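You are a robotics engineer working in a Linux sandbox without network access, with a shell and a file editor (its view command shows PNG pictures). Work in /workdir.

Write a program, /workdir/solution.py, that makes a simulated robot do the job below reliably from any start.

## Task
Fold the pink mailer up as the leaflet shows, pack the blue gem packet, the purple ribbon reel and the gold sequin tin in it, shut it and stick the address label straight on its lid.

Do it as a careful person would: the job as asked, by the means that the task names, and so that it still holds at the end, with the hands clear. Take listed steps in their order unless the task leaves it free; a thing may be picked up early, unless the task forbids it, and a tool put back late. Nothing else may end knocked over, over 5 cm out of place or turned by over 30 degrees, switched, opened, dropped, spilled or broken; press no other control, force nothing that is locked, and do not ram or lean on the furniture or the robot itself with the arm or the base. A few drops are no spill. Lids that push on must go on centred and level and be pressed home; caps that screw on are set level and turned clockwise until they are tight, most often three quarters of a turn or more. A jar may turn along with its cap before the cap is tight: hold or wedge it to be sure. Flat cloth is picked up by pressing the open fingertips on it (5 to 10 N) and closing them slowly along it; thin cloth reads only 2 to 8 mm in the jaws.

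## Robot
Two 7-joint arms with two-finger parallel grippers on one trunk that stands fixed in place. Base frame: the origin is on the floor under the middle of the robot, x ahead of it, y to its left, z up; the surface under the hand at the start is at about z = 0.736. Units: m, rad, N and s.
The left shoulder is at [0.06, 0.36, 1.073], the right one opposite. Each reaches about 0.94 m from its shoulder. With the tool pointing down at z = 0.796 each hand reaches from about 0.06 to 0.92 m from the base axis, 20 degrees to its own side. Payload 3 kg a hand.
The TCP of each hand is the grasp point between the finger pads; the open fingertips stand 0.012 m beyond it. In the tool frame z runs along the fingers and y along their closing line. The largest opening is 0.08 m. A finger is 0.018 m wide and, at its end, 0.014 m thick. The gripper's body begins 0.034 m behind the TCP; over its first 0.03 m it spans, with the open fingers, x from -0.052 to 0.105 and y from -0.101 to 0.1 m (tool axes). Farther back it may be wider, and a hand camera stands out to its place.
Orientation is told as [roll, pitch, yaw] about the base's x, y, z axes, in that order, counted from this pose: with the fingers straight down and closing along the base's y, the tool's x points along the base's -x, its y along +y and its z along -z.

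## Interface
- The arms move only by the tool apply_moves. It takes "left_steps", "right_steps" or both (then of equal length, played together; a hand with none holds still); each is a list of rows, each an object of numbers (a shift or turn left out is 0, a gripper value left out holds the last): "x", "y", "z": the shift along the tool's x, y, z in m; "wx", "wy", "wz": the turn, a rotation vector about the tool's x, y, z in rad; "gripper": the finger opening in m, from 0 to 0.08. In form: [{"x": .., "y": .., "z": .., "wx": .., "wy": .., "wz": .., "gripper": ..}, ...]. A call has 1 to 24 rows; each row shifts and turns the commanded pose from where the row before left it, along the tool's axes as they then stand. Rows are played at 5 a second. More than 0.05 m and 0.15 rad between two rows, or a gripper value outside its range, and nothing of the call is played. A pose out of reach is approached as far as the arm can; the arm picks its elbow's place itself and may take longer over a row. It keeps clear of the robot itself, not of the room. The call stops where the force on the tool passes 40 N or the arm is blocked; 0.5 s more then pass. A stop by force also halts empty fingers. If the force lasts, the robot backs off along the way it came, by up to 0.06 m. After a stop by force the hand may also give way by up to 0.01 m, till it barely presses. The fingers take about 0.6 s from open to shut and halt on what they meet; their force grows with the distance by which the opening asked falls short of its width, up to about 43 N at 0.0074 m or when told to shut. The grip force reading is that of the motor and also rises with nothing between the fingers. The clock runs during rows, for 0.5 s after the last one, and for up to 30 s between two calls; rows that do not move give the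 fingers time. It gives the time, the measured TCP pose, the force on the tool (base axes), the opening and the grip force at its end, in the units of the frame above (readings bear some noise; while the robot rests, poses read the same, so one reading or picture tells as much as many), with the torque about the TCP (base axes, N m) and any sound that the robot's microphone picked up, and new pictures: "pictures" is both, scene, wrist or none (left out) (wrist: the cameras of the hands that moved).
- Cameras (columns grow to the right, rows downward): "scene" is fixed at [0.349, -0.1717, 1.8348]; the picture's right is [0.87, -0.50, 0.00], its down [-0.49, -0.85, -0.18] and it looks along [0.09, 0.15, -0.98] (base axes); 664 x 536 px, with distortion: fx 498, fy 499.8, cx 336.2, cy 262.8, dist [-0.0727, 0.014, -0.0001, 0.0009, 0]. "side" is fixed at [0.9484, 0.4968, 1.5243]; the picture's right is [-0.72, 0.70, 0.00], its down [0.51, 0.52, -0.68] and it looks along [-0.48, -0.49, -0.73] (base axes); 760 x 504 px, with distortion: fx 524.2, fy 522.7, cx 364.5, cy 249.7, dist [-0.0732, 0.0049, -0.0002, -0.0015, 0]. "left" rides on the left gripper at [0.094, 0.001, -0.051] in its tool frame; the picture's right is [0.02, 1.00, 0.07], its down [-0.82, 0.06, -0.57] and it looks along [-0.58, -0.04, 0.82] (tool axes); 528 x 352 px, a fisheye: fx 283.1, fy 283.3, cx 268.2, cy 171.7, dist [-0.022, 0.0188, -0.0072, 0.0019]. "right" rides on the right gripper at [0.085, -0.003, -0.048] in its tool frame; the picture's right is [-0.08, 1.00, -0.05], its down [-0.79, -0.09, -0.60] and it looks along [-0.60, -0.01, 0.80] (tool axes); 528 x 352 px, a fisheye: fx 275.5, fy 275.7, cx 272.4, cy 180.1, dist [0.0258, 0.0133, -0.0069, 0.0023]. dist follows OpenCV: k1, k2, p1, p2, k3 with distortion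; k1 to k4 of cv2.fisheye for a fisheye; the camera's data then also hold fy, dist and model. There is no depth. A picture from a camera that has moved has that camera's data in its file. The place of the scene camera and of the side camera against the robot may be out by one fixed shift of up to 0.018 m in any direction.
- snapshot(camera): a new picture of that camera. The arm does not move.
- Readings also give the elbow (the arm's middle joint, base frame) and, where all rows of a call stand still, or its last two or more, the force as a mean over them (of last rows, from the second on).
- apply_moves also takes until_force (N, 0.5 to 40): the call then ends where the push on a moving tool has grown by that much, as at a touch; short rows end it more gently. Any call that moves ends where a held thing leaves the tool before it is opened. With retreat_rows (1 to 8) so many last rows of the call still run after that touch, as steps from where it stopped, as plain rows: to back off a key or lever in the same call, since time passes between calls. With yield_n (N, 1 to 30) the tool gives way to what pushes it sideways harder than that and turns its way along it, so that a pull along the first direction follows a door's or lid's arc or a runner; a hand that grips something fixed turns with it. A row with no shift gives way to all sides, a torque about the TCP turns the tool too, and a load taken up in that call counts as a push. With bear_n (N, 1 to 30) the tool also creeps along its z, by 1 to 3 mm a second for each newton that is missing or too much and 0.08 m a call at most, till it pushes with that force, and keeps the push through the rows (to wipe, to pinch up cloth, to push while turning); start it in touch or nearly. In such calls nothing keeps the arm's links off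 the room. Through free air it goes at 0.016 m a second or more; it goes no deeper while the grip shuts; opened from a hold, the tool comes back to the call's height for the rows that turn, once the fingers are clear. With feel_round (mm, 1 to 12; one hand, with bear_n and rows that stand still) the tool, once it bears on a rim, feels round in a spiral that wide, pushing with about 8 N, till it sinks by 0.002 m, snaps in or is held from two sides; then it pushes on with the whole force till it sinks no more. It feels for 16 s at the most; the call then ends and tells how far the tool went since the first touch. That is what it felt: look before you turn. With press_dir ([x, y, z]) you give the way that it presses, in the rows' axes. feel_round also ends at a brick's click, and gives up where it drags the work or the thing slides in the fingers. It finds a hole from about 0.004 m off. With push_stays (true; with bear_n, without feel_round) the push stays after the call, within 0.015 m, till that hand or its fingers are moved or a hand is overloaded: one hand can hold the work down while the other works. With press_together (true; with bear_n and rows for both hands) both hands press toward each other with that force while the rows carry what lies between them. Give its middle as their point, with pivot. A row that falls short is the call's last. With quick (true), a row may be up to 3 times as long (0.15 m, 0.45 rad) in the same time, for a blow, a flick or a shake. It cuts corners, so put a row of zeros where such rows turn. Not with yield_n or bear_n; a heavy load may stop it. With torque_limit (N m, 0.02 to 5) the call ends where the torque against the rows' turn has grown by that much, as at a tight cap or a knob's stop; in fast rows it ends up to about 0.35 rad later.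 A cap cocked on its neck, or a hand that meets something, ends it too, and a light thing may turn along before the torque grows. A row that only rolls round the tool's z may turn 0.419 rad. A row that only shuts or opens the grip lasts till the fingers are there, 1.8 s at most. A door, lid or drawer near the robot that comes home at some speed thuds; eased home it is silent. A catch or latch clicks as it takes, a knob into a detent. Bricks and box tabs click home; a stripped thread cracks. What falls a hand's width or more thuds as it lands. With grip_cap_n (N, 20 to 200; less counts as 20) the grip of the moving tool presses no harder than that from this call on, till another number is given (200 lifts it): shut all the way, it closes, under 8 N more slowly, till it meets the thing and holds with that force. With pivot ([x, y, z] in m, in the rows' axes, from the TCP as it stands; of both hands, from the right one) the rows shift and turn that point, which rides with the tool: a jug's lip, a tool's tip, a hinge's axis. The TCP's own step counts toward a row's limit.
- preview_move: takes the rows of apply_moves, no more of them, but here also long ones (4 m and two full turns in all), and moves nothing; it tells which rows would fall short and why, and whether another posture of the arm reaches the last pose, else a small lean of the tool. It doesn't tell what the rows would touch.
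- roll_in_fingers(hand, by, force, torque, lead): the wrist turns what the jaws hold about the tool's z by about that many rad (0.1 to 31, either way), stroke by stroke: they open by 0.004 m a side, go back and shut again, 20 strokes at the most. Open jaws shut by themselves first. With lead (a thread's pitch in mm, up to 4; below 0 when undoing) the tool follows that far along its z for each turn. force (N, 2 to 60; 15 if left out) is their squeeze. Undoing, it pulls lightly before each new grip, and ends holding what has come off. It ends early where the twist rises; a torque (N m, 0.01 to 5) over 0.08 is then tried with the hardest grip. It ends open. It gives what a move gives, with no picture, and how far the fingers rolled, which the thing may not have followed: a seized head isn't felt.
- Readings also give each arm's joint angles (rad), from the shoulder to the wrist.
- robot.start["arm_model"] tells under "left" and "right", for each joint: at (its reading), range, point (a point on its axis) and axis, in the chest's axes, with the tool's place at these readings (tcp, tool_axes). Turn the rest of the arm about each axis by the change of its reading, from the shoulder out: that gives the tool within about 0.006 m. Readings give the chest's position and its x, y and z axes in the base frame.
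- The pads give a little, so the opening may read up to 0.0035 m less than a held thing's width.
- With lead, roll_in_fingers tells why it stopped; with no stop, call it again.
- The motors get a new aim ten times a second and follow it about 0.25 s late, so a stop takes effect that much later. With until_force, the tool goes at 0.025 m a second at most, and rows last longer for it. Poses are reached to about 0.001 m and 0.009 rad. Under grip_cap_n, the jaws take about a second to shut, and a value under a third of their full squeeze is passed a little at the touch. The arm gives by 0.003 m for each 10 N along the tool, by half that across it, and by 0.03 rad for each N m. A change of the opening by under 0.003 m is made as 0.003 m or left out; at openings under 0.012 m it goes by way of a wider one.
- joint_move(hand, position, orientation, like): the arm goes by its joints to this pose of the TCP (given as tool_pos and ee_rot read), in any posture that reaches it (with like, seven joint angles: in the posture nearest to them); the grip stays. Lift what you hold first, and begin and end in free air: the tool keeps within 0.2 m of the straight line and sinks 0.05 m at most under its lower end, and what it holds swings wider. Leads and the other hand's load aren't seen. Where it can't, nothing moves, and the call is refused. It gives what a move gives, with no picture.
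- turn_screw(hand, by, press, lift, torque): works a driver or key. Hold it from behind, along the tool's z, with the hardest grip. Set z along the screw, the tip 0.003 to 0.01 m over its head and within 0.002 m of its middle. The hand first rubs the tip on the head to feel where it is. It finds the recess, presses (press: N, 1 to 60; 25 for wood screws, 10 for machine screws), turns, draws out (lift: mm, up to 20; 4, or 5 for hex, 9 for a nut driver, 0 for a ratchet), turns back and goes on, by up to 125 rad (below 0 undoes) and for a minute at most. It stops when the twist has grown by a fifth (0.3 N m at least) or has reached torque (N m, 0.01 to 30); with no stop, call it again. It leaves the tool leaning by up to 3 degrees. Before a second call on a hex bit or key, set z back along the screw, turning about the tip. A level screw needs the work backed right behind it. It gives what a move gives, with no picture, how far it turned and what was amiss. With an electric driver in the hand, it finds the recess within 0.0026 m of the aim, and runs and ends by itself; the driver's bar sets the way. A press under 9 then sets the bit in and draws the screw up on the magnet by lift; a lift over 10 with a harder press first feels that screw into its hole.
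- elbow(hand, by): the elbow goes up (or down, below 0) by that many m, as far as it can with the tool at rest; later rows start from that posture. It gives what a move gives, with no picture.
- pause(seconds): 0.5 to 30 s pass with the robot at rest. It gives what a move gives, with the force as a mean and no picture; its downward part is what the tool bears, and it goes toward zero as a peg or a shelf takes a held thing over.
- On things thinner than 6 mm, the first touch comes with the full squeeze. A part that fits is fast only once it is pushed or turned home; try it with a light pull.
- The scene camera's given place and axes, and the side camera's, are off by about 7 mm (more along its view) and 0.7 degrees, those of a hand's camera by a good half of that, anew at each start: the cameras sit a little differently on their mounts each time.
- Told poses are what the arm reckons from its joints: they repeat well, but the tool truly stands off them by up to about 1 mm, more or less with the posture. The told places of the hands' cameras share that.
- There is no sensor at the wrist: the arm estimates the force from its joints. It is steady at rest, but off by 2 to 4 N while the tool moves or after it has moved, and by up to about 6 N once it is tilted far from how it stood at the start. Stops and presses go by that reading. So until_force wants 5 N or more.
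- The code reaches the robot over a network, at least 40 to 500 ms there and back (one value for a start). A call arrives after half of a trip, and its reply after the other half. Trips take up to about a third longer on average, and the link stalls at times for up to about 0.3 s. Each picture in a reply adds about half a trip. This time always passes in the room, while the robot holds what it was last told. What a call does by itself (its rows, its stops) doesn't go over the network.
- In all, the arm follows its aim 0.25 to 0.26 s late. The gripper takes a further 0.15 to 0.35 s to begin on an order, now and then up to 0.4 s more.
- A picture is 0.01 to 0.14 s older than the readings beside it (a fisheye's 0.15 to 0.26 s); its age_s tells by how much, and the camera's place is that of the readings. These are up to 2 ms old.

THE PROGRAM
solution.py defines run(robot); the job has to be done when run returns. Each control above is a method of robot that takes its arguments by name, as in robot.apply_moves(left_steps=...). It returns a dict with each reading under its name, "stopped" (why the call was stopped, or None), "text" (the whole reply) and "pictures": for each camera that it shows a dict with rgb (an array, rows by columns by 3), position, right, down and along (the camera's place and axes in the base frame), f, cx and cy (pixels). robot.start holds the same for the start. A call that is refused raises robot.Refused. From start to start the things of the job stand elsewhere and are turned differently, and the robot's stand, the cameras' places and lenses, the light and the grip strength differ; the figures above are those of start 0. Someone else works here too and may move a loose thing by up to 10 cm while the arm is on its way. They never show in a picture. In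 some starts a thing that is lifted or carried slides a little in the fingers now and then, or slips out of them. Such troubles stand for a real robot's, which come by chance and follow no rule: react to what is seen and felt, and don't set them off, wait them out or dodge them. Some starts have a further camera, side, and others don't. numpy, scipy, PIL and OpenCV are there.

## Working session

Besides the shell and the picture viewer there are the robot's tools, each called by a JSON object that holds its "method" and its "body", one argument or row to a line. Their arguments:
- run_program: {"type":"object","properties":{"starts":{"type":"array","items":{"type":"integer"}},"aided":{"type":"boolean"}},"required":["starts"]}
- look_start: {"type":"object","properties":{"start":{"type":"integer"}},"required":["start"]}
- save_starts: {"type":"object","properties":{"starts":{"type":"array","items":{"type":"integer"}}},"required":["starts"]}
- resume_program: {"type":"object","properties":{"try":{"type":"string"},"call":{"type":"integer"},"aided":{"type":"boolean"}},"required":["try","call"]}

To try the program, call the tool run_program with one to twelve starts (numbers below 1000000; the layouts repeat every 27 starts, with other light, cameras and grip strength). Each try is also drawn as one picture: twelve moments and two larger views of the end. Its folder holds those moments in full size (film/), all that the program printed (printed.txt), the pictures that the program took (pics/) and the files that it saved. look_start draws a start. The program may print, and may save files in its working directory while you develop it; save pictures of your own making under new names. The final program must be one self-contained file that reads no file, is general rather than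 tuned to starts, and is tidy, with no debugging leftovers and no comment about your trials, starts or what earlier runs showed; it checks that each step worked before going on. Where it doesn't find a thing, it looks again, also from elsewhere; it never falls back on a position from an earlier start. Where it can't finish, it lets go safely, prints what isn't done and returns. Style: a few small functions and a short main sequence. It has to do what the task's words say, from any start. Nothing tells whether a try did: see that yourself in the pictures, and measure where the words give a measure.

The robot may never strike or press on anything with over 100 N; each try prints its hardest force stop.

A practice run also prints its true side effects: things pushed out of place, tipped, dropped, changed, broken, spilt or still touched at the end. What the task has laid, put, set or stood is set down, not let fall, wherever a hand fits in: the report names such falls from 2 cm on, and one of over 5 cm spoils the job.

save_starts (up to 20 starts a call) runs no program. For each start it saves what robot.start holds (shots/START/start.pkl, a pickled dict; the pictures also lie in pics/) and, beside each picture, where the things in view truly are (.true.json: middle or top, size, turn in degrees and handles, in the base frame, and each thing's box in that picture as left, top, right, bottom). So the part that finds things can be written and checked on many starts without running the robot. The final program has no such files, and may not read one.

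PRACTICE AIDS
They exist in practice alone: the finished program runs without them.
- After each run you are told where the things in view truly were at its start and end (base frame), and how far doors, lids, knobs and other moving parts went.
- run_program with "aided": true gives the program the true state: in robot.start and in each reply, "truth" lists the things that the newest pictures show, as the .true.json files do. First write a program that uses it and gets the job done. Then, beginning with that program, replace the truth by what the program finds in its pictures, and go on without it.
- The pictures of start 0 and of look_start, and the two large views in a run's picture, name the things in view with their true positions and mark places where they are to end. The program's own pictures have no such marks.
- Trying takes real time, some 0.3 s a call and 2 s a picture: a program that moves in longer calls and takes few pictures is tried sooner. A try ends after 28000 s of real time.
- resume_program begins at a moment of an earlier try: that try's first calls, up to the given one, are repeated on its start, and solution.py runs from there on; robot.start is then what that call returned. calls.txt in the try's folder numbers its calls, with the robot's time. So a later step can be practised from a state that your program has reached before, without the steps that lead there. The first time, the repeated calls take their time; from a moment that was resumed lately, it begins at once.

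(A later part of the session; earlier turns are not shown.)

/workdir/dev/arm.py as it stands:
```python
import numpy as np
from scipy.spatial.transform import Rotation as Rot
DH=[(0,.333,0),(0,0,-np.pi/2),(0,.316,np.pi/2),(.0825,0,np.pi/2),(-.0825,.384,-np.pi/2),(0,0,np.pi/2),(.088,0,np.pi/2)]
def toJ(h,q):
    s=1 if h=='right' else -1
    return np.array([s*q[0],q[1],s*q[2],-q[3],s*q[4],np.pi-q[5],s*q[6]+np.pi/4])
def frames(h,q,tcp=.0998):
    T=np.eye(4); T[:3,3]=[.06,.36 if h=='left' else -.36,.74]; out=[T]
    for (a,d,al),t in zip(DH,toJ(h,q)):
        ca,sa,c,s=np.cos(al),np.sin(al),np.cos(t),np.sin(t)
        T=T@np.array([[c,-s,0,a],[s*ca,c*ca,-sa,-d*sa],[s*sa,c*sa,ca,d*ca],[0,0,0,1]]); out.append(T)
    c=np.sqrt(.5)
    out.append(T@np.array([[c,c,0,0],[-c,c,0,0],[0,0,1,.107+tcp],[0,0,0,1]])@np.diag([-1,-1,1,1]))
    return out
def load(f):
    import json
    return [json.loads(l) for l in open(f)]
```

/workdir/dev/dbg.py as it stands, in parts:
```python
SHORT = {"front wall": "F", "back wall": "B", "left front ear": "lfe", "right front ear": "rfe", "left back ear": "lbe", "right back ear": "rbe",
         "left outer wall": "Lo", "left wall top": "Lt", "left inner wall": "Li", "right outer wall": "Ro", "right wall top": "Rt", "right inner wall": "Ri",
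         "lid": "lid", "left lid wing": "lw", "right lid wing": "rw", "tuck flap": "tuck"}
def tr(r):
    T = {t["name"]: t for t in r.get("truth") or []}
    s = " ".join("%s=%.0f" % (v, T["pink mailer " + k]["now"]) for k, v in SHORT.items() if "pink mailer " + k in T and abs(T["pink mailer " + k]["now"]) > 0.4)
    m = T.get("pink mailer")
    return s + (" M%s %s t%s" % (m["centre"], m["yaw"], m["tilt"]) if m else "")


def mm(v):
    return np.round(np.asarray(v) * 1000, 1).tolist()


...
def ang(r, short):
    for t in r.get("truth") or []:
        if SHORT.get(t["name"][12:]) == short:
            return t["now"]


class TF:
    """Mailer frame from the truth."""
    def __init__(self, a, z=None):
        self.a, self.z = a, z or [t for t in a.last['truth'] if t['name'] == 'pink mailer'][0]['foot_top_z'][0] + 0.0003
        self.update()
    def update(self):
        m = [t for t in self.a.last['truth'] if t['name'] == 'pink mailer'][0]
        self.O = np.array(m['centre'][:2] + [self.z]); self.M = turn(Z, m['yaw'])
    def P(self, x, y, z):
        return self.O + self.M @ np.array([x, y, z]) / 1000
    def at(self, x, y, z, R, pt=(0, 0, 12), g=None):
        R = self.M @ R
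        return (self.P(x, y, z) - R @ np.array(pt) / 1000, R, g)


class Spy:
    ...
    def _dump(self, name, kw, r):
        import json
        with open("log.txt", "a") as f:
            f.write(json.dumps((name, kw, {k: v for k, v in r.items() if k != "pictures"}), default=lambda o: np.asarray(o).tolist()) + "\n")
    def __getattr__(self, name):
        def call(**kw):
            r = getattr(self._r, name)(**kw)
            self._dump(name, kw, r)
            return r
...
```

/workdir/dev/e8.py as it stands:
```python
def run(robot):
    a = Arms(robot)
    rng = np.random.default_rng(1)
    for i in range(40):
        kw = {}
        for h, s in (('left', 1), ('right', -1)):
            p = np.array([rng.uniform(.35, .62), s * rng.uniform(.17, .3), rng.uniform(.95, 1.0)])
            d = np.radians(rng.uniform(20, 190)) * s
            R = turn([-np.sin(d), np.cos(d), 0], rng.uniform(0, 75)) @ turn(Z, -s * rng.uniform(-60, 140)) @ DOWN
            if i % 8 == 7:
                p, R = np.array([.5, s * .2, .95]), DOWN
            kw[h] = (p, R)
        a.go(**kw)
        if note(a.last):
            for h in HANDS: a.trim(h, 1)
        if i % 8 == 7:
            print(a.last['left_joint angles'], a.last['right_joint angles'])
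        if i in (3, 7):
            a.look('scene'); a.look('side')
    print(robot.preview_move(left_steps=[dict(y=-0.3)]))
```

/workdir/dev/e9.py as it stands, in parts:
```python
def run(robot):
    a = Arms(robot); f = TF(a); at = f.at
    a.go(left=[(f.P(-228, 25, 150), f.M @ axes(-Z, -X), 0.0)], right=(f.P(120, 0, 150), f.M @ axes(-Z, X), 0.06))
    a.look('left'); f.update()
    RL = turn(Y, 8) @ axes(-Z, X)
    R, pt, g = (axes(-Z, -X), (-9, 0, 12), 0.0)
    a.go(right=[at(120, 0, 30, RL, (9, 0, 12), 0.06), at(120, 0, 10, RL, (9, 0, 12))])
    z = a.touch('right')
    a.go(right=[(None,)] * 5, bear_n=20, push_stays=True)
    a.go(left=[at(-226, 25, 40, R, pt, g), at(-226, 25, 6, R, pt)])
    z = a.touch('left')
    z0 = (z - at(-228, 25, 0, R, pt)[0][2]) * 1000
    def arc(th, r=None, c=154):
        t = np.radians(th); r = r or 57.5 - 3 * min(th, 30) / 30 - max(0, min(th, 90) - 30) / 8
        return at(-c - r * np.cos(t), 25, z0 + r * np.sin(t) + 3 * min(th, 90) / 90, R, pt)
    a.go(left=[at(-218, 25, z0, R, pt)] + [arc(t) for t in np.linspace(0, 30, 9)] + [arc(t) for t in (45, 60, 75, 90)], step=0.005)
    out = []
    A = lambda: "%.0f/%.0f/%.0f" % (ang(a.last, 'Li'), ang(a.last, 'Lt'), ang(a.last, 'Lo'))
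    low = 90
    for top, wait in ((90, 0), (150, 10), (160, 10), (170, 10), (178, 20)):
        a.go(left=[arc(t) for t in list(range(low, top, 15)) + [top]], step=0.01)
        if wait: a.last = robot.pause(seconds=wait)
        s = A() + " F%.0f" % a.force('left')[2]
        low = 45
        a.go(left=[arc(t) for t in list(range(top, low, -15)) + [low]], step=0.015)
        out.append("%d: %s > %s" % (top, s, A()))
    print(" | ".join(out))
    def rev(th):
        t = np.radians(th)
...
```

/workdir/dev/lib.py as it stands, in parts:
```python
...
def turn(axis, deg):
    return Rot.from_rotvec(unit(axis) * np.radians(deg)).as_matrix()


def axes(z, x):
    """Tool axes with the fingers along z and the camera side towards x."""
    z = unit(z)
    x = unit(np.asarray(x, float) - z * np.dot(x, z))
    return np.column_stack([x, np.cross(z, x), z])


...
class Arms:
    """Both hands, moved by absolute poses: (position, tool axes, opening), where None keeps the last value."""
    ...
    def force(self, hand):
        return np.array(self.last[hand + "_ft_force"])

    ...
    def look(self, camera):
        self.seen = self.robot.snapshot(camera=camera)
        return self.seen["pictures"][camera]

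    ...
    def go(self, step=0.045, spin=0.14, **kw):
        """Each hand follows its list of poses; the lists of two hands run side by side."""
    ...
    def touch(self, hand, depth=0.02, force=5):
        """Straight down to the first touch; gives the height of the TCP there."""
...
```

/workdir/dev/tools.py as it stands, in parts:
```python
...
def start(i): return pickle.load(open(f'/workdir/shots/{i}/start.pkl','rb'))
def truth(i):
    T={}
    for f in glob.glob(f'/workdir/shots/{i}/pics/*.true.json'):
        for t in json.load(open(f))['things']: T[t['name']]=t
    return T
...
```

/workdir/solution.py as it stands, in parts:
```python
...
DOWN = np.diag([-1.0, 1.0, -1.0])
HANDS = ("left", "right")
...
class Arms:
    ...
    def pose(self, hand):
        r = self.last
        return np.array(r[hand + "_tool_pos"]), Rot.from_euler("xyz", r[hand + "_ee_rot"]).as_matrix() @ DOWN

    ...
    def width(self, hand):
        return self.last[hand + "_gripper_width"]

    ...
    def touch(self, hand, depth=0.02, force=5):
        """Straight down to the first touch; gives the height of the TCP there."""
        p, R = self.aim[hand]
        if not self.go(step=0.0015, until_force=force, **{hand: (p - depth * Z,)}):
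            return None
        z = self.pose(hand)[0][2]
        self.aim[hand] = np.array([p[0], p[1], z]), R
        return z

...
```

{"method": "run_program", "body": {
  "starts": [4],
  "aided": true
}}

```text
start 4: the program ran to its end; ended at 257 s after 165 calls; force stops 9, the hardest at 60 N; side effects: the hand isn't clear of kit box; picture: runs/021_start4/film.png
truly, at the start (base frame, m): pink mailer middle [0.491, -0.016, 0.741], turned -90.0 degrees; blue gem packet middle [0.458, 0.375, 0.748], turned 4.0 degrees; pink mailer inside top [0.495, -0.016, 0.742], turned -90.0 degrees; purple ribbon reel middle [0.432, 0.299, 0.748], turned 99.0 degrees; gold sequin tin middle [0.336, -0.346, 0.747], turned 60.0 degrees; address label middle [0.581, -0.362, 0.815], turned -58.0 degrees; label feeder middle [0.622, -0.336, 0.777], turned -58.0 degrees; pink mailer right inner wall middle [0.49, -0.202, 0.741], turned to -0.0 degrees (shut 90.0, open 0.0); pink mailer right wall top middle [0.49, -0.169, 0.741], turned to -0.0 degrees (shut 90.0, open 0.0); pink mailer right back ear middle [0.571, -0.124, 0.741], turned to 0.0 degrees (shut 90.0, open 0.0); pink mailer right outer wall middle [0.49, -0.135, 0.741], turned to -0.0 degrees (shut 90.0, open 0.0); pink mailer right lid wing middle [0.653, -0.117, 0.741], turned to 0.0 degrees (shut 90.0, open 0.0); pink mailer left inner wall middle [0.493, 0.17, 0.741], turned to -0.0 degrees (shut 90.0, open 0.0); pink mailer left wall top middle [0.493, 0.137, 0.741], turned to -0.0 degrees (shut 90.0, open 0.0); pink mailer right front ear middle [0.41, -0.123, 0.741], turned to -0.0 degrees (shut 90.0, open 0.0); pink mailer left outer wall middle [0.492, 0.103, 0.741], turned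 to -0.0 degrees (shut 90.0, open 0.0)
truly, at the end (base frame, m): pink mailer middle [0.495, -0.027, 0.741], turned -89.0 degrees; blue gem packet middle [0.458, 0.375, 0.748], turned 4.0 degrees; pink mailer inside top [0.499, -0.027, 0.742], turned -89.0 degrees; purple ribbon reel middle [0.432, 0.299, 0.748], turned 99.0 degrees; gold sequin tin middle [0.336, -0.346, 0.747], turned 60.0 degrees; address label middle [0.581, -0.362, 0.815], turned -58.0 degrees; pink mailer right outer wall middle [0.497, -0.146, 0.741], turned to -0.0 degrees (shut 90.0, open 0.0); pink mailer left inner wall middle [0.492, 0.158, 0.742], turned to 0.7 degrees (shut 90.0, open 0.0); pink mailer right wall top middle [0.497, -0.18, 0.741], turned to 0.2 degrees (shut 90.0, open 0.0); pink mailer left wall top middle [0.492, 0.126, 0.741], turned to 0.6 degrees (shut 90.0, open 0.0); pink mailer right front ear middle [0.416, -0.136, 0.741], turned to 0.3 degrees (shut 90.0, open 0.0); pink mailer right inner wall middle [0.498, -0.213, 0.741], turned to -0.0 degrees (shut 90.0, open 0.0); pink mailer right back ear middle [0.577, -0.133, 0.741], turned to 0.4 degrees (shut 90.0, open 0.0); pink mailer left outer wall middle [0.493, 0.092, 0.741], turned to 0.1 degrees (shut 90.0, open 0.0); pink mailer left back ear middle [0.573, 0.081, 0.741], turned to 0.0 degrees (shut 90.0, open 0.0); pink mailer front wall middle [0.413, -0.029, 0.741], turned to 0.0 degrees (shut 90.0, open 0.0)
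truly, parts that move: pink mailer right inner wall turns from 90 (shut) to 0 (open) degrees: -0 at the start, -0 to -0 on the way, -0 at the end; pink mailer right wall top turns from 90 (shut) to 0 (open) degrees: -0 at the start, -0 to 0.3 on the way, 0.2 at the end; pink mailer right back ear turns from 90 (shut) to 0 (open) degrees: 0 at the start, 0 to 0.4 on the way, 0.4 at the end; pink mailer right outer wall turns from 90 (shut) to 0 (open) degrees: -0 at the start, -0 to -0 on the way, -0 at the end; pink mailer right lid wing turns from 90 (shut) to 0 (open) degrees: 0 at the start, 0 to 0 on the way, 0 at the end; pink mailer left inner wall turns from 90 (shut) to 0 (open) degrees: -0 at the start, -0 to 7.4 on the way, 0.7 at the end; pink mailer left wall top turns from 90 (shut) to 0 (open) degrees: -0 at the start, -0 to 6.5 on the way, 0.6 at the end; pink mailer right front ear turns from 90 (shut) to 0 (open) degrees: -0 at the start, -0 to 0.4 on the way, 0.3 at the end
  ! t=34 stopped in row 3 (left hand): the force on the tool passed its limit at 43 N (the readings are from after the stop); the commanded pose is now the measured one
side 0 -0.2 4(4) 8(5) 13(11) 14(18) 9(7) 13(7) 2(-1) 2(-1) 2(-2) Lt=1 Li=1 M[0.493, -0.021, 0.741] -90.0 t0
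  ! t=64 stopped in row 3 (left hand): the force on the tool passed its limit at 60 N (the readings are from after the stop); the commanded pose is now the measured one
side 3 0.6 2(-2) 2(-2) 2(-1) 2(-2) 2(-0) 2(-2) 2(-2) 2(-1) 2(-1) Lt=1 Li=1 M[0.493, -0.026, 0.741] -89.0 t0
  ! t=96 stopped in row 3 (left hand): the force on the tool passed its limit at 40 N (the readings are from after the stop); the commanded pose is now the measured one
side 6 1.3 2(-2) 2(-0) 2(0) 2(-3) 2(-2) 2(-1) 2(-2) 2(-2) 2(-1) Lt=1 Li=1 M[0.494, -0.027, 0.741] -89.0 t0
  ! t=113 stopped in row 3 (left hand): the force on the tool passed its limit at 40 N (the readings are from after the stop); the commanded pose is now the measured one
  ! t=115 stopped in row 3 (left hand): the force on the tool passed its limit at 40 N (the readings are from after the stop); the commanded pose is now the measured one
  ! t=117 stopped in row 4 (left hand): the force on the tool passed its limit at 40 N (the readings are from after the stop); the commanded pose is now the measured one
  ! t=120 stopped in row 3 (left hand): the force on the tool passed its limit at 40 N (the readings are from after the stop); the commanded pose is now the measured one
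  ! t=122 stopped in row 3 (left hand): the force on the tool passed its limit at 44 N (the readings are from after the stop); the commanded pose is now the measured one
side 9 2.4 2(-1) 2(-1) 2(-3) 2(-2) 2(-2) 2(-0) 2(-2) 2(-2) 2(-1) Lt=1 Li=1 M[0.494, -0.026, 0.741] -89.0 t0
pad 3 0.2 2(-2) 2(-2) 2(-2) 1(-2) 1(-2) 1(-2) 1(-2) 1(-2) 1(-1) Lt=1 Li=1 M[0.494, -0.027, 0.741] -89.0 t0
pad 6 1.1 1(-2) 1(-2) 1(-1) 1(-1) 1(-2) 1(-3) 1(-2) 1(-4) 1(-1) Lt=1 Li=1 M[0.494, -0.027, 0.741] -89.0 t0
  ! t=219 stopped in row 3 (left hand): the force on the tool passed its limit at 41 N (the readings are from after the stop); the commanded pose is now the measured one
pad 10 2.1 1(-2) 1(-3) 1(-0) 1(-1) 1(-2) 1(-2) 1(-2) 1(-3) 1(-2) Lt=1 Li=1 M[0.494, -0.027, 0.741] -89.0 t0
pad 15 3.4 1(-1) 1(-1) 1(-2) 1(-1) 1(-1) 1(-2) 1(-1) 1(-2) 1(-1) Lt=1 Li=1 M[0.495, -0.027, 0.741] -89.0 t0
```

```bash
cd /workdir; cat > dev/e10.py <<'E'

def run(robot):
    a = Arms(robot); f = TF(a); at = f.at
    a.go(left=[(f.P(-228, 25, 150), f.M @ axes(-Z, -X), 0.0)], right=(f.P(120, 0, 150), f.M @ axes(-Z, X), 0.06))
    a.look('left'); f.update()
    RL = turn(Y, 15) @ axes(-Z, X)
    a.go(right=[at(120, 0, 30, RL, (9, 0, 12), 0.06), at(120, 0, 10, RL, (9, 0, 12))])
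    z = a.touch('right')
    a.go(right=[(None,)] * 5, bear_n=25, push_stays=True)
    for name, R0, pt, g, tilts in (('pad', axes(-Z, -Y), (0, 40, 12), 0.08, (3, 6, 12)), ('side', axes(-Z, -X), (-9, 0, 12), 0.0, (0, 4)), ('corner', turn(Z, 25) @ axes(-Z, -Y), (8.5, 40, 12), 0.08, (4,))):
        for tilt in tilts:
            R = turn(Y, -tilt) @ R0
            if name == 'corner' and (R @ pt)[0] < (R @ (-8.5, 40, 12))[0]: pt = (-8.5, 40, 12)
            a.go(left=[(a.aim['left'][0] + .03 * Z,), at(-223, 25, 40, R, pt, g), at(-223, 25, 8, R, pt)])
            z = a.touch('left')
            z0 = (z - at(0, 25, 0, R, pt)[0][2]) * 1000
            out = []
            for dz in (.3, 1.3, 2.3):
              for c0, c1 in ((0, 6), (1.5, 6), (3, 7), (5, 8), (8, 10)):
                a.go(left=[at(-208, 25, z0 + 20, R, pt), at(-208, 25, z0 + 6, R, pt)] + [at(-208, 25, z0 + 2, R, pt)] * 2 + [at(-208, 25, z0 + 6, R, pt), at(-221, 25, z0 + 6, R, pt)])
                b = ang(a.last, 'Li') + ang(a.last, 'Lt')
                if a.go(step=.003, left=[at(-221, 25, z0 + dz, R, pt)] * 2 + [at(-216 + c0, 25, z0 + dz, R, pt)] * 2 + [at(-216 + c0 + (c1 - c0) * t + 1.2 * t * t, 25, z0 + dz + 12 * t, R, pt) for t in np.arange(1, 7) / 6]):
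                    a.go(right=[(None,)] * 5, bear_n=25, push_stays=True)
                out.append("%s%.0f(%.0f)" % ('*' * (b > .5), ang(a.last, 'Li') + ang(a.last, 'Lt'), a.force('left')[1]))
                a.go(left=[at(-223, 25, z0 + 12, R, pt), at(-223, 25, z0 + 20, R, pt)])
              out.append('|')
            print(name, tilt, round(z0, 1), ' '.join(out), tr(a.last))
E
dev/mk dbg.py e10.py
```

```text
(no output)
```

{"method": "run_program", "body": {
  "starts": [4],
  "aided": true
}}

```text
start 4: the program ran to its end; ended at 616 s after 287 calls; force stops 0; side effects: kit box right side is still touched; picture: runs/022_start4/film.png
truly, at the start (base frame, m): pink mailer middle [0.491, -0.016, 0.741], turned -90.0 degrees; blue gem packet middle [0.458, 0.375, 0.748], turned 4.0 degrees; pink mailer inside top [0.495, -0.016, 0.742], turned -90.0 degrees; purple ribbon reel middle [0.432, 0.299, 0.748], turned 99.0 degrees; gold sequin tin middle [0.336, -0.346, 0.747], turned 60.0 degrees; address label middle [0.581, -0.362, 0.815], turned -58.0 degrees; label feeder middle [0.622, -0.336, 0.777], turned -58.0 degrees; pink mailer right inner wall middle [0.49, -0.202, 0.741], turned to -0.0 degrees (shut 90.0, open 0.0); pink mailer right wall top middle [0.49, -0.169, 0.741], turned to -0.0 degrees (shut 90.0, open 0.0); pink mailer right back ear middle [0.571, -0.124, 0.741], turned to 0.0 degrees (shut 90.0, open 0.0); pink mailer right outer wall middle [0.49, -0.135, 0.741], turned to -0.0 degrees (shut 90.0, open 0.0); pink mailer right lid wing middle [0.653, -0.117, 0.741], turned to 0.0 degrees (shut 90.0, open 0.0); pink mailer left inner wall middle [0.493, 0.17, 0.741], turned to -0.0 degrees (shut 90.0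, open 0.0); pink mailer left wall top middle [0.493, 0.137, 0.741], turned to -0.0 degrees (shut 90.0, open 0.0); pink mailer right front ear middle [0.41, -0.123, 0.741], turned to -0.0 degrees (shut 90.0, open 0.0); pink mailer left outer wall middle [0.492, 0.103, 0.741], turned to -0.0 degrees (shut 90.0, open 0.0)
truly, at the end (base frame, m): pink mailer middle [0.497, -0.018, 0.741], turned -92.0 degrees; blue gem packet middle [0.458, 0.375, 0.748], turned 4.0 degrees; pink mailer inside top [0.501, -0.018, 0.742], turned -92.0 degrees; purple ribbon reel middle [0.432, 0.299, 0.748], turned 99.0 degrees; gold sequin tin middle [0.336, -0.346, 0.747], turned 60.0 degrees; address label middle [0.581, -0.362, 0.815], turned -58.0 degrees; pink mailer right outer wall middle [0.494, -0.137, 0.741], turned to -0.0 degrees (shut 90.0, open 0.0); pink mailer right wall top middle [0.493, -0.171, 0.741], turned to 0.3 degrees (shut 90.0, open 0.0); pink mailer left inner wall middle [0.503, 0.168, 0.741], turned to 0.1 degrees (shut 90.0, open 0.0); pink mailer left wall top middle [0.502, 0.135, 0.741], turned to 0.3 degrees (shut 90.0, open 0.0); pink mailer right inner wall middle [0.492, -0.204, 0.741], turned to -0.0 degrees (shut 90.0, open 0.0); pink mailer right back ear middle [0.574, -0.128, 0.741], turned to 0.1 degrees (shut 90.0, open 0.0); pink mailer right front ear middle [0.413, -0.123, 0.741], turned to 0.1 degrees (shut 90.0, open 0.0); pink mailer left outer wall middle [0.501, 0.101, 0.741], turned to -0.0 degrees (shut 90.0, open 0.0); pink mailer left back ear middle [0.581, 0.087, 0.741], turned to 0.0 degrees (shut 90.0, open 0.0); pink mailer back wall middle [0.579, -0.02, 0.741], turned to 0.0 degrees (shut 90.0, open 0.0)
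truly, parts that move: pink mailer right inner wall turns from 90 (shut) to 0 (open) degrees: -0 at the start, -0 to -0 on the way, -0 at the end; pink mailer right wall top turns from 90 (shut) to 0 (open) degrees: -0 at the start, -0 to 0.3 on the way, 0.3 at the end; pink mailer right back ear turns from 90 (shut) to 0 (open) degrees: 0 at the start, 0 to 0.1 on the way, 0.1 at the end; pink mailer right outer wall turns from 90 (shut) to 0 (open) degrees: -0 at the start, -0 to -0 on the way, -0 at the end; pink mailer right lid wing turns from 90 (shut) to 0 (open) degrees: 0 at the start, 0 to 0 on the way, 0 at the end; pink mailer left inner wall turns from 90 (shut) to 0 (open) degrees: -0 at the start, -0 to 7.9 on the way, 0.1 at the end; pink mailer left wall top turns from 90 (shut) to 0 (open) degrees: -0 at the start, -0.1 to 6.2 on the way, 0.3 at the end; pink mailer right front ear turns from 90 (shut) to 0 (open) degrees: -0 at the start, -0 to 0.1 on the way, 0.1 at the end
pad 3 0.0 -0(-0) 11(10) 12(11) 12(14) 13(16) | 0(-1) 0(-2) 2(-2) 0(-2) 0(-2) | 0(-2) 0(-2) 0(-1) 0(-2) 0(-1) |  M[0.493, -0.015, 0.741] -91.0 t0
pad 6 1.1 2(-1) 0(-4) 12(14) 12(14) 13(18) | 0(-2) 0(-2) 0(-1) 0(-2) 0(-1) | 0(-2) 0(-2) 0(-2) 0(-2) 0(-1) |  M[0.494, -0.016, 0.741] -91.0 t0
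pad 12 2.1 0(-2) 0(-2) 0(-3) 0(-2) 14(16) | 0(-2) 0(-2) 0(-4) 0(-2) 0(-2) | 0(-2) 0(-2) 0(-1) 0(-2) 0(-2) |  M[0.494, -0.016, 0.741] -91.0 t0
side 0 -0.3 10(14) 11(14) 11(15) 11(16) 10(17) | 11(11) 11(10) 11(13) 10(14) 11(17) | 2(-1) 11(11) 10(12) 1(0) 2(-1) | Lt=1 Li=1 M[0.496, -0.017, 0.741] -91.0 t0
side 4 0.9 11(11) 10(10) 2(-2) 11(15) 1(-2) | 1(-2) 1(-0) 2(-1) 1(-2) 0(-0) | 2(-2) -0(-0) 0(-1) 0(-1) 0(-1) |  M[0.496, -0.017, 0.741] -91.0 t0
corner 4 0.9 0(-3) 9(4) 11(12) 12(13) 12(15) | 0(-2) 0(-2) 3(-4) 12(13) 12(16) | 0(-2) 0(-3) 0(-1) 0(-1) 13(17) |  M[0.497, -0.018, 0.741] -92.0 t0
```

```bash
cd /workdir; cat > dev/a.py <<'E'
import sys; sys.path.insert(0,'/workdir/dev')
from arm import *
L=load('runs/021_start4/log.txt')
for n,kw,r in L[7:20]:
    if 'left_tool_pos' not in r: continue
    T={t['name']:t for t in r['truth']}
    print(r['time'],r['left_tool_pos'],r['left_ft_force'],r['left_ee_rot'],T['pink mailer left inner wall']['now'],T['pink mailer left wall top']['now'],T['pink mailer left inner wall']['handles'])
E
python3 dev/a.py
```

```text
12.6 [0.5144, 0.2161, 0.7511] [-0.8, -2.5, 0.7] [-0.002, 0.004, -1.569] -0.0 -0.0 [[0.494, 0.193, 0.741]]
14.7 [0.5156, 0.2086, 0.7626] [0.6, 4.1, 1.0] [-0.002, 0.007, -1.569] 1.7 2.0 [[0.494, 0.192, 0.752]]
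15.7 [0.5143, 0.2167, 0.7631] [-1.1, -2.8, 0.2] [-0.002, 0.003, -1.571] 1.2 1.1 [[0.493, 0.193, 0.744]]
17.8 [0.5153, 0.2071, 0.7625] [0.6, 5.1, -0.1] [-0.003, 0.007, -1.567] 4.0 4.3 [[0.493, 0.192, 0.754]]
18.7 [0.5145, 0.2162, 0.7631] [-1.0, -2.2, 0.5] [-0.002, 0.003, -1.571] 0.9 0.8 [[0.492, 0.193, 0.743]]
20.8 [0.515, 0.2066, 0.7627] [1.8, 11.3, 1.8] [-0.003, 0.009, -1.563] 6.6 6.1 [[0.492, 0.191, 0.753]]
21.7 [0.5152, 0.2163, 0.7625] [-1.2, -2.0, 1.8] [-0.003, 0.004, -1.571] 1.0 0.8 [[0.492, 0.193, 0.743]]
23.8 [0.5159, 0.2047, 0.7626] [2.8, 17.9, 2.8] [-0.004, 0.01, -1.562] 7.4 6.1 [[0.493, 0.19, 0.754]]
24.7 [0.5146, 0.2163, 0.7627] [0.5, -2.1, 1.7] [-0.002, 0.004, -1.571] 0.9 0.8 [[0.493, 0.192, 0.743]]
26.4 [0.515, 0.2061, 0.7625] [1.4, 6.7, 1.6] [-0.002, 0.007, -1.567] 4.5 4.7 [[0.492, 0.191, 0.753]]
27.4 [0.515, 0.2159, 0.7631] [0.2, -3.3, 1.4] [-0.002, 0.004, -1.571] 1.0 0.9 [[0.492, 0.192, 0.743]]
31.3 [0.515, 0.2057, 0.7622] [1.7, 6.7, 1.9] [-0.004, 0.008, -1.567] 6.4 6.5 [[0.492, 0.19, 0.753]]
32.3 [0.5149, 0.2164, 0.7626] [-0.8, -1.7, 1.5] [-0.002, 0.003, -1.569] 1.0 0.8 [[0.492, 0.192, 0.743]]
```

```bash
cd /workdir
python3 - <<'E'
s=open('dev/e9.py').read()
s=s.replace("""    a.go(left=[at(-218, 25, z0, R, pt)] + [arc(t) for t in np.linspace(0, 30, 9)] + [arc(t) for t in (45, 60, 75, 90)], step=0.005)
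    out = []
    A = lambda: "%.0f/%.0f/%.0f" % (ang(a.last, 'Li'), ang(a.last, 'Lt'), ang(a.last, 'Lo'))
""","""    out = []; z0 += .3
    A = lambda: "%.0f/%.0f/%.0f" % (ang(a.last, 'Li'), ang(a.last, 'Lt'), ang(a.last, 'Lo'))
    for top in (15, 25, 35):
        a.go(left=[arc(0, 67)] * 2 + [arc(0)] + [arc(t) for t in np.arange(0, top + 1, 2.5)], step=0.004)
        s = A()
        if top < 35: a.go(left=[arc(top, 70), arc(3, 67)], step=0.01)
        out.append("%s > %s" % (s, A()))
    a.go(left=[arc(t) for t in (45, 60, 75, 90)], step=0.005)
""").replace("57.5 - 3 * min(th, 30) / 30","58 - 4 * min(th, 20) / 20")
open('dev/e9.py','w').write(s)
E
dev/mk dbg.py e9.py
```

```text
(no output)
```

{"method": "run_program", "body": {
  "starts": [4],
  "aided": true
}}

```text
start 4: the program ran to its end; ended at 146 s after 36 calls; force stops 0; side effects: none; picture: runs/023_start4/film.png
truly, at the start (base frame, m): pink mailer middle [0.491, -0.016, 0.741], turned -90.0 degrees; blue gem packet middle [0.458, 0.375, 0.748], turned 4.0 degrees; pink mailer inside top [0.495, -0.016, 0.742], turned -90.0 degrees; purple ribbon reel middle [0.432, 0.299, 0.748], turned 99.0 degrees; gold sequin tin middle [0.336, -0.346, 0.747], turned 60.0 degrees; address label middle [0.581, -0.362, 0.815], turned -58.0 degrees; label feeder middle [0.622, -0.336, 0.777], turned -58.0 degrees; pink mailer right inner wall middle [0.49, -0.202, 0.741], turned to -0.0 degrees (shut 90.0, open 0.0); pink mailer right wall top middle [0.49, -0.169, 0.741], turned to -0.0 degrees (shut 90.0, open 0.0); pink mailer right back ear middle [0.571, -0.124, 0.741], turned to 0.0 degrees (shut 90.0, open 0.0); pink mailer right outer wall middle [0.49, -0.135, 0.741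], turned to -0.0 degrees (shut 90.0, open 0.0); pink mailer right lid wing middle [0.653, -0.117, 0.741], turned to 0.0 degrees (shut 90.0, open 0.0); pink mailer left inner wall middle [0.493, 0.17, 0.741], turned to -0.0 degrees (shut 90.0, open 0.0); pink mailer left wall top middle [0.493, 0.137, 0.741], turned to -0.0 degrees (shut 90.0, open 0.0); pink mailer right front ear middle [0.41, -0.123, 0.741], turned to -0.0 degrees (shut 90.0, open 0.0); pink mailer left outer wall middle [0.492, 0.103, 0.741], turned to -0.0 degrees (shut 90.0, open 0.0)
truly, at the end (base frame, m): pink mailer middle [0.492, -0.016, 0.741], turned -90.0 degrees; blue gem packet middle [0.458, 0.375, 0.748], turned 4.0 degrees; pink mailer inside top [0.496, -0.016, 0.742], turned -90.0 degrees; purple ribbon reel middle [0.432, 0.299, 0.748], turned 99.0 degrees; gold sequin tin middle [0.336, -0.346, 0.747], turned 60.0 degrees; address label middle [0.581, -0.362, 0.815], turned -58.0 degrees; pink mailer right outer wall middle [0.491, -0.135, 0.741], turned to -0.0 degrees (shut 90.0, open 0.0); pink mailer right wall top middle [0.491, -0.169, 0.741], turned to 0.2 degrees (shut 90.0, open 0.0); pink mailer left outer wall middle [0.493, 0.103, 0.741], turned to -0.0 degrees (shut 90.0, open 0.0); pink mailer right inner wall middle [0.491, -0.201, 0.741], turned to -0.0 degrees (shut 90.0, open 0.0); pink mailer left wall top middle [0.493, 0.137, 0.741], turned to 0.3 degrees (shut 90.0, open 0.0); pink mailer left back ear middle [0.574, 0.091, 0.741], turned to 0.0 degrees (shut 90.0, open 0.0); pink mailer right front ear middle [0.411, -0.123, 0.741], turned to 1.3 degrees (shut 90.0, open 0.0); pink mailer right back ear middle [0.572, -0.124, 0.741], turned to 1.2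 degrees (shut 90.0, open 0.0); pink mailer left inner wall middle [0.494, 0.17, 0.741], turned to 0.5 degrees (shut 90.0, open 0.0); pink mailer left front ear middle [0.413, 0.092, 0.741], turned to 0.0 degrees (shut 90.0, open 0.0)
truly, parts that move: pink mailer right inner wall turns from 90 (shut) to 0 (open) degrees: -0 at the start, -0 to -0 on the way, -0 at the end; pink mailer right wall top turns from 90 (shut) to 0 (open) degrees: -0 at the start, -0 to 0.2 on the way, 0.2 at the end; pink mailer right back ear turns from 90 (shut) to 0 (open) degrees: 0 at the start, 0 to 1.3 on the way, 1.2 at the end; pink mailer right outer wall turns from 90 (shut) to 0 (open) degrees: -0 at the start, -0 to -0 on the way, -0 at the end; pink mailer right lid wing turns from 90 (shut) to 0 (open) degrees: 0 at the start, 0 to 0 on the way, 0 at the end; pink mailer left inner wall turns from 90 (shut) to 0 (open) degrees: -0 at the start, -0 to 13.7 on the way, 0.5 at the end; pink mailer left wall top turns from 90 (shut) to 0 (open) degrees: -0 at the start, -0 to 11.8 on the way, 0.3 at the end; pink mailer right front ear turns from 90 (shut) to 0 (open) degrees: -0 at the start, -0 to 1.3 on the way, 1.3 at the end
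0/0/1 > 0/0/1 | 14/12/-0 > 1/1/-0 | 1/1/-0 > 1/1/-0 | 90: 1/1/-0 F1 > 1/1/-0 | 150: 1/1/-0 F1 > 1/1/-0 | 160: 1/1/-0 F1 > 1/1/-0 | 170: 1/1/-0 F1 > 1/1/-0 | 178: 1/1/-0 F1 > 1/1/-0
45 0 1/1/-0 > 1/1/-0
0 0 1/0/-0 > 1/0/-0
0 15 0/0/-0 > 0/0/-0
```

```bash
cd /workdir; cat > dev/arm.py <<'E'
import numpy as np
from scipy.spatial.transform import Rotation as Rot
from scipy.spatial.distance import cdist
DH=[(0,.333,0),(0,0,-np.pi/2),(0,.316,np.pi/2),(.0825,0,np.pi/2),(-.0825,.384,-np.pi/2),(0,0,np.pi/2),(.088,0,np.pi/2)]
RNG=np.array([[-2.862,2.862],[-1.728,1.728],[-2.862,2.862],[.105,3.037],[-2.862,2.862],[-.576,3.124],[-3.648,2.077]])
def rng(h):
    r=RNG.copy()
    if h=='left': r[6]=-r[6,::-1]
    return r
def sgn(h):
    s=1 if h=='right' else -1
    return np.array([s,1,s,-1,s,-1,s])
def frames(h,q,tcp=.0998):
    T=np.eye(4); T[:3,3]=[.06,.36 if h=='left' else -.36,.74]; out=[T]
    for (a,d,al),t in zip(DH,sgn(h)*q+[0,0,0,0,0,np.pi,np.pi/4]):
        ca,sa,c,s=np.cos(al),np.sin(al),np.cos(t),np.sin(t)
        T=T@np.array([[c,-s,0,a],[s*ca,c*ca,-sa,-d*sa],[s*sa,c*sa,ca,d*ca],[0,0,0,1]]); out.append(T)
    c=np.sqrt(.5)
    out.append(T@np.array([[c,c,0,0],[-c,c,0,0],[0,0,1,.107+tcp],[0,0,0,1]])@np.diag([-1,-1,1,1]))
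    return out
def jac(h,F):
    z=np.array([T[:3,2] for T in F[1:8]])*sgn(h)[:,None]; o=np.array([T[:3,3] for T in F[1:8]])
    return np.vstack([np.cross(z,F[8][:3,3]-o).T,z.T])
def ik(h,q,p,R,it=4,like=None):
    q=np.array(q,float); r=rng(h)
    for _ in range(it):
        F=frames(h,q); e=np.r_[p-F[8][:3,3],Rot.from_matrix(R@F[8][:3,:3].T).as_rotvec()]
        J=jac(h,F); P=J.T@np.linalg.inv(J@J.T+1e-5*np.eye(6)); d=P@e
        if like is not None: d=d+.3*(np.eye(7)-P@J)@(like-q)
        q=np.clip(q+d*min(1,.4/max(abs(d).max(),1e-9)),r[:,0],r[:,1])
    return q,np.linalg.norm(e*[1,1,1,.2,.2,.2])
def boxpts(x,y,z,s=.016):
    g=[np.linspace(a,b,max(2,int((b-a)/s)+2)) for a,b in (x,y,z)]
    P=np.stack(np.meshgrid(*g,indexing='ij'),-1).reshape(-1,3)
    on=np.any([(P[:,i]==g[i][0])|(P[:,i]==g[i][-1]) for i in range(3)],0)
    return np.c_[P[on],np.zeros(on.sum())]
SPH={1:[(0,-.08,0,.055),(0,-.03,0,.06),(0,0,-.12,.065),(0,0,-.2,.07),(0,0,-.28,.09)],2:[(0,0,.03,.06),(0,0,.08,.058),(0,-.12,0,.06),(0,-.17,0,.06)],
 3:[(0,0,-.06,.058),(0,0,-.1,.06),(.0825,.06,0,.055),(.0825,.02,0,.055)],4:[(0,0,.02,.055),(0,0,.06,.055),(-.0825,.095,0,.058),(-.0825,.06,0,.058)],
 5:[(0,.04,0,.052),(0,.082,0,.05),(0,0,-.22,.058),(0,.04,-.18,.05),(0,.075,-.14,.035),(0,.085,-.11,.033),(0,.09,-.08,.033),(0,.092,-.05,.036)],
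 6:[(0,0,.009,.052),(.045,0,0,.048),(.088,.04,0,.048),(.088,0,0,.048),(.088,-.025,0,.047)],7:[(0,0,.075,.046),(.03,.03,.082,.028),(.045,.045,.085,.024)]}
HANDP=np.vstack([boxpts((-.03,.03),(-.101,.101),(-.1,-.034)),boxpts((-.052,-.03),(-.02,.02),(-.086,-.046)),boxpts((.03,.115),(-.025,.025),(-.085,-.045))])
def fingerpts(g):
    return np.array([(x,s*(g/2+y),z,0) for s in(1,-1) for x in(-.009,.009) for y,z in((0,.012),(.014,.012),(.014,-.004),(0,-.01),(.02,-.02))])
def cloud(h,q,g):
    F=frames(h,q); P=[];N=[]
    for k,s in list(SPH.items())+[(8,HANDP),(9,fingerpts(g))]:
        s=np.array(s); T=F[min(k,8)]; P.append(np.c_[s[:,:3]@T[:3,:3].T+T[:3,3],s[:,3]]); N+=[k]*len(s)
    return np.vstack(P),np.array(N)
def gap(Q,G):
    (A,na),(B,nb)=cloud('left',Q['left'],G['left']),cloud('right',Q['right'],G['right'])
    D=cdist(A[:,:3],B[:,:3])-A[:,3:]-B[:,3]; i,j=np.unravel_index(D.argmin(),D.shape)
    C=np.vstack([A,B]); n=np.r_[na,nb]; m=(n>2)&(n<9)
    return D[i,j],(int(na[i]),int(nb[j])),(C[m,2]-C[m,3]).min(),(B[:,1]-B[:,3]).min(),(C[:,0]+C[:,3]).max()
def simulate(Q,G,kw,poses=None):
    """Joint states along the rows of a call."""
    Q=dict(Q);G=dict(G);out=[]
    P=poses or {h:(lambda T:(T[:3,3],T[:3,:3]))(frames(h,Q[h])[8]) for h in Q}
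    hs=[h for h in Q if kw.get(h+'_steps')]
    for i in range(len(kw[hs[0]+'_steps'])):
        err=0
        for h in hs:
            r=kw[h+'_steps'][i];p,R=P[h]
            P[h]=p+R@[r.get(k,0) for k in 'xyz'],R@Rot.from_rotvec([r.get('w'+k,0) for k in 'xyz']).as_matrix()
            Q[h],e=ik(h,Q[h],*P[h],it=3); G[h]=r.get('gripper',G[h]); err=max(err,e)
        out.append((dict(Q),dict(G),err,dict(P)))
    return out
def margin(Q):
    return min((round(float(m),2),h[0]+str(i+1)) for h in Q for i,m in enumerate(np.minimum(Q[h]-rng(h)[:,0],rng(h)[:,1]-Q[h])))
def load(f):
    import json
    return [json.loads(l) for l in open(f)]
E
cat > dev/mock.py <<'E'
"""usage: mock.py start [x y yaw]: dry run of solution.py; prints per call clearance problems."""
import sys,importlib.util,copy
sys.path.insert(0,'/workdir/dev')
from tools import *
from arm import *
class Mock:
    class Refused(Exception): pass
    def __init__(s,i,pose=None,verbose=False):
        s.start=start(i); T=truth(i); s.v=verbose
        if pose: T['pink mailer']['centre'][:2]=pose[:2]; T['pink mailer']['yaw']=pose[2]
        for j in range(27):
            for k,t in truth(j).items():
                if 'now' in t: T.setdefault(k,t)
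        s.truth=s.start['truth']=list(T.values()); s.z=T['pink mailer']['foot_top_z'][0]
        s.Q={h:np.array(s.start[h+'_joint angles']) for h in HANDS}; s.G={h:.08 for h in HANDS}; s.t=0; s.n=0
        s.P={h:(np.array(s.start[h+'_tool_pos']),Rot.from_euler('xyz',s.start[h+'_ee_rot']).as_matrix()@DOWN) for h in HANDS}
        s.tag='';s.rec={}
    def reply(s,stopped=None):
        r=dict(stopped=stopped,text='time: ',time=s.t,truth=s.truth,pictures=s.start['pictures']); s.n+=1
        for h in HANDS:
            r.update({h+'_tool_pos':s.P[h][0].tolist(),h+'_ee_rot':Rot.from_matrix(s.P[h][1]@DOWN.T).as_euler('xyz').tolist(),h+'_ft_force':[0,0,0],h+'_gripper_width':max(s.G[h],.002),h+'_joint angles':s.Q[h].tolist(),h+'_gripper_force':0})
        return r
    def note(s,err):
        d,pair,zmin,ymin,xmax=gap(s.Q,s.G); o=s.rec.setdefault(s.tag,[(9,),(9,),9,9,0,0])
        s.rec[s.tag]=[min(o[0],(d,pair,s.n+1)),min(o[1],margin(s.Q)),min(o[2],zmin-s.z),min(o[3],ymin),max(o[4],xmax),max(o[5],err)]
    def apply_moves(s,**kw):
        sim=simulate(s.Q,s.G,kw,dict(s.P))
        for k,(Q,G,err,P) in enumerate(sim):
            big=max(abs(Q[h]-s.Q[h]).max() for h in HANDS)>.03
            s.Q,s.G,s.P=Q,G,P; s.t+=.2
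            if big or k==len(sim)-1: s.note(err)
            if 'until_force' in kw:
                h=[h for h in HANDS if kw.get(h+'_steps')][0]
                if (fingerpts(G[h])[:,:3]@P[h][1].T+P[h][0])[:,2].min()<s.z+.001: s.note(err); return s.reply('touch')
        return s.reply()
    def joint_move(s,hand,position,orientation,like=None):
        s.P[hand]=np.array(position),Rot.from_euler('xyz',orientation).as_matrix()@DOWN
        s.Q[hand],e=ik(hand,like,*s.P[hand],it=60,like=np.array(like)); s.note(e); return s.reply()
    def pause(s,seconds): s.t+=seconds; return s.reply()
    def snapshot(s,camera): return s.reply()
    def report(s):
        for k,(d,m,z,y,x,e) in s.rec.items():
            print('%-12s gap %4.0f %s@%d joint %s low %3.0f ymin %.2f xmax %.2f%s'%(k,d[0]*1000,d[1],d[2],m,z*1000,y,x,' SHORT %.3f'%e if e>.002 else ''))
if __name__=='__main__':
    sp=importlib.util.spec_from_file_location('sol','/workdir/solution.py'); m=importlib.util.module_from_spec(sp); sp.loader.exec_module(m)
    r=Mock(int(sys.argv[1]),[float(v) for v in sys.argv[2:5]])
    m.print=lambda *a,**k: setattr(r,'tag',a[0][2:14]) if a and str(a[0]).startswith('# ') else None
    try: m.run(r)
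    finally: r.report()
E
python3 - <<'E'
s=open('dev/e9.py').read()
s=s.replace("RL = turn(Y, 8) @ axes(-Z, X)","RL = turn(Y, 50) @ axes(-Z, -X)").replace("right=(f.P(120, 0, 150), f.M @ axes(-Z, X), 0.06)","right=(f.P(120, 0, 150), f.M @ axes(-Z, -X), 0.06)")
s=s.replace("a.go(right=[at(120, 0, 30, RL, (9, 0, 12), 0.06), at(120, 0, 10, RL, (9, 0, 12))])","print('# hold'); a.go(right=[at(0, 0, 100, RL), at(-100, 0, 30, RL, (-9, 0, 12), 0.06), at(-100, 0, 10, RL, (-9, 0, 12))])")
s=s.replace("    low = 90\n","    low = 90\n    print('# over'); a.go(right=[at(-100, 0, 20, RL, pt), at(0, 0, 20, RL, pt), at(0, 0, 8, RL, pt)]); a.touch('right'); a.go(right=[(None,)] * 5, bear_n=20, push_stays=True, press_dir=(a.aim['right'][1].T @ -Z).tolist())\n")
s=s.replace("bear_n=20, push_stays=True)","bear_n=20, push_stays=True, press_dir=(a.aim['right'][1].T @ -Z).tolist())")
open('dev/e9.py','w').write(s)
E
dev/mk dbg.py e9.py; time python3 dev/mock.py 4
```

```text
             gap  181 (8, 8)@1 joint (0.0, 'r7') low 184 ymin -0.49 xmax 0.62
hold         gap    5 (8, 8)@13 joint (0.16, 'r7') low   5 ymin -0.49 xmax 0.62
over         gap    4 (7, 8)@14 joint (0.55, 'r4') low   4 ymin -0.49 xmax 0.62
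real	0m0.723s
user	0m0.781s
sys	0m0.095s
```

```bash
cd /workdir
cat > dev/prim.py <<'E'


class Frame:
    """A frame on the table, in mm."""

    def __init__(self, origin, yaw):
        self.O, self.yaw, self.M = np.array(origin, float), yaw, turn(Z, yaw)

    def P(self, x, y, z):
        return self.O + self.M @ np.array([x, y, z]) / 1000

    def sub(self, x, y, yaw=0):
        return Frame(self.P(x, y, 0), self.yaw + yaw)

    def at(self, x, y, z, R, pt=(0, 0, 12), g=None):
        """The pose that puts the point pt of a tool with the axes R at x, y, z."""
        R = self.M @ R
        return self.P(x, y, z) - R @ np.array(pt) / 1000, R, None if g is None else g / 1000


UPRIGHT = axes(-Z, X)
HEEL, TOE = (-9, 0, 12), (9, 0, 12)


def hold(a, hand, f, g=60, lean=20):
    """Press the card down at the origin of f, the hand leaning towards its x."""
    R = turn(Y, lean) @ UPRIGHT
    a.go(**{hand: [f.at(0, 0, 60, R, TOE, g), f.at(0, 0, 20, R, TOE), f.at(0, 0, 9, R, TOE)]})
    a.touch(hand)
    a.go(**{hand: [(None,)] * 5}, bear_n=22, push_stays=True, press_dir=(R.T @ -Z).tolist())


def rise(a, hand, by=60):
    a.go(**{hand: (a.aim[hand][0] + by / 1000 * Z,)})


def arc(f, deg, r, z=0):
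    return f.at(r * np.cos(np.radians(deg)), 0, z + r * np.sin(np.radians(deg)), UPRIGHT, HEEL, 0)


def pry(a, hand, f, L, tops=(15, 30, 60), show=lambda: ""):
    """Raise a flap, whose crease is the y axis of f, by pushing on its edge."""
    a.go(**{hand: [arc(f, 0, L + 7, 60), arc(f, 0, L + 7, 20), arc(f, 0, L + 7, 6)]})
    z = a.touch(hand)
    f.O[2] = z - 0.012 + 0.0003
    out = []
    for top in tops:
        a.go(step=0.004, **{hand: [arc(f, 0, L + 5)] * 2 + [arc(f, t, L - 4 - 4 * min(t, 20) / 20) for t in [0, *np.arange(0, top + 1, 2.5)]]})
        out.append(show())
        if top != tops[-1]:
            a.go(step=0.01, **{hand: [arc(f, top, L + 8), arc(f, 3, L + 5)]})
            out.append('>' + show())
    print(*out)
E
cat >> dev/dbg.py <<'E'


def true_frame(a, z=None):
    m = [t for t in a.last['truth'] if t['name'] == 'pink mailer'][0]
    return Frame(m['centre'][:2] + [z or m['foot_top_z'][0] + 0.0003], m['yaw'])


def angs(a, *names):
    return lambda: "/".join("?" if ang(a.last, n) is None else "%.0f" % ang(a.last, n) for n in names)
E
cat > dev/e9.py <<'E'

def run(robot):
    a = Arms(robot); f = true_frame(a)
    a.go(left=f.at(-200, 0, 150, turn(Z, 180) @ UPRIGHT, g=0), right=f.at(100, 0, 150, UPRIGHT))
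    a.look('left')
    print('# Li')
    hold(a, 'right', f.sub(-100, 0)); k = f.sub(-154, 25, 180); A = angs(a, 'Li', 'Lt')
    pry(a, 'left', k, 62, show=A)
    print('# over')
    rise(a, 'right', 20); hold(a, 'right', f.sub(0, 0))
    low = 60; out = []
    for top, wait in ((90, 0), (150, 10), (160, 10), (170, 10), (178, 20)):
        a.go(left=[arc(k, t, 46, 3) for t in list(range(low, top, 15)) + [top]], step=0.01)
        if wait: a.last = a.robot.pause(seconds=wait)
        s = A() + " F%.0f" % a.force('left')[2]
        low = 45
        a.go(left=[arc(k, t, 46, 3) for t in list(range(top, low, -15)) + [low]], step=0.015)
        out.append("%d: %s > %s" % (top, s, A()))
    print(" | ".join(out))
    rev = lambda t: k.at(48 * np.cos(np.radians(t)), 0, 48 * np.sin(np.radians(t)) + 4, UPRIGHT, TOE)
    a.go(left=[arc(k, 0, 50, 80), arc(k, 0, -54, 80), rev(140)])
    for lo, wait in ((45, 0), (0, 0), (0, 15)):
        a.go(left=[rev(t) for t in range(135, lo - 1, -15)], step=0.015)
        if wait: a.last = a.robot.pause(seconds=wait)
        s = A()
        a.go(left=[rev(t) for t in range(lo, 140, 15)], step=0.015)
        print(lo, wait, s, '>', A())
    rise(a, 'left', 100); rise(a, 'right', 100)
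    print('# F')
    a.go(left=f.at(-100, -130, 150, turn(Z, -90) @ UPRIGHT), right=f.at(100, 0, 100, UPRIGHT))
    a.look('left')
    hold(a, 'right', f.sub(0, 18), 30); k = f.sub(-25, -51.5, -90); A = angs(a, 'F')
    pry(a, 'left', k, 60.5, show=A)
E
dev/mk prim.py dbg.py e9.py; time python3 dev/mock.py 4
```

```text
             gap  196 (8, 8)@1 joint (0.52, 'l4') low 196 ymin -0.49 xmax 0.62
Li           gap   11 (8, 8)@13 joint (0.53, 'l4') low  18 ymin -0.49 xmax 0.62
over         gap    6 (8, 8)@14 joint (0.59, 'l4') low  18 ymin -0.49 xmax 0.62
F            gap  -45 (6, 5)@53 joint (0.34, 'l4') low  18 ymin -0.49 xmax 0.61
real	0m0.981s
user	0m1.061s
sys	0m0.119s
```

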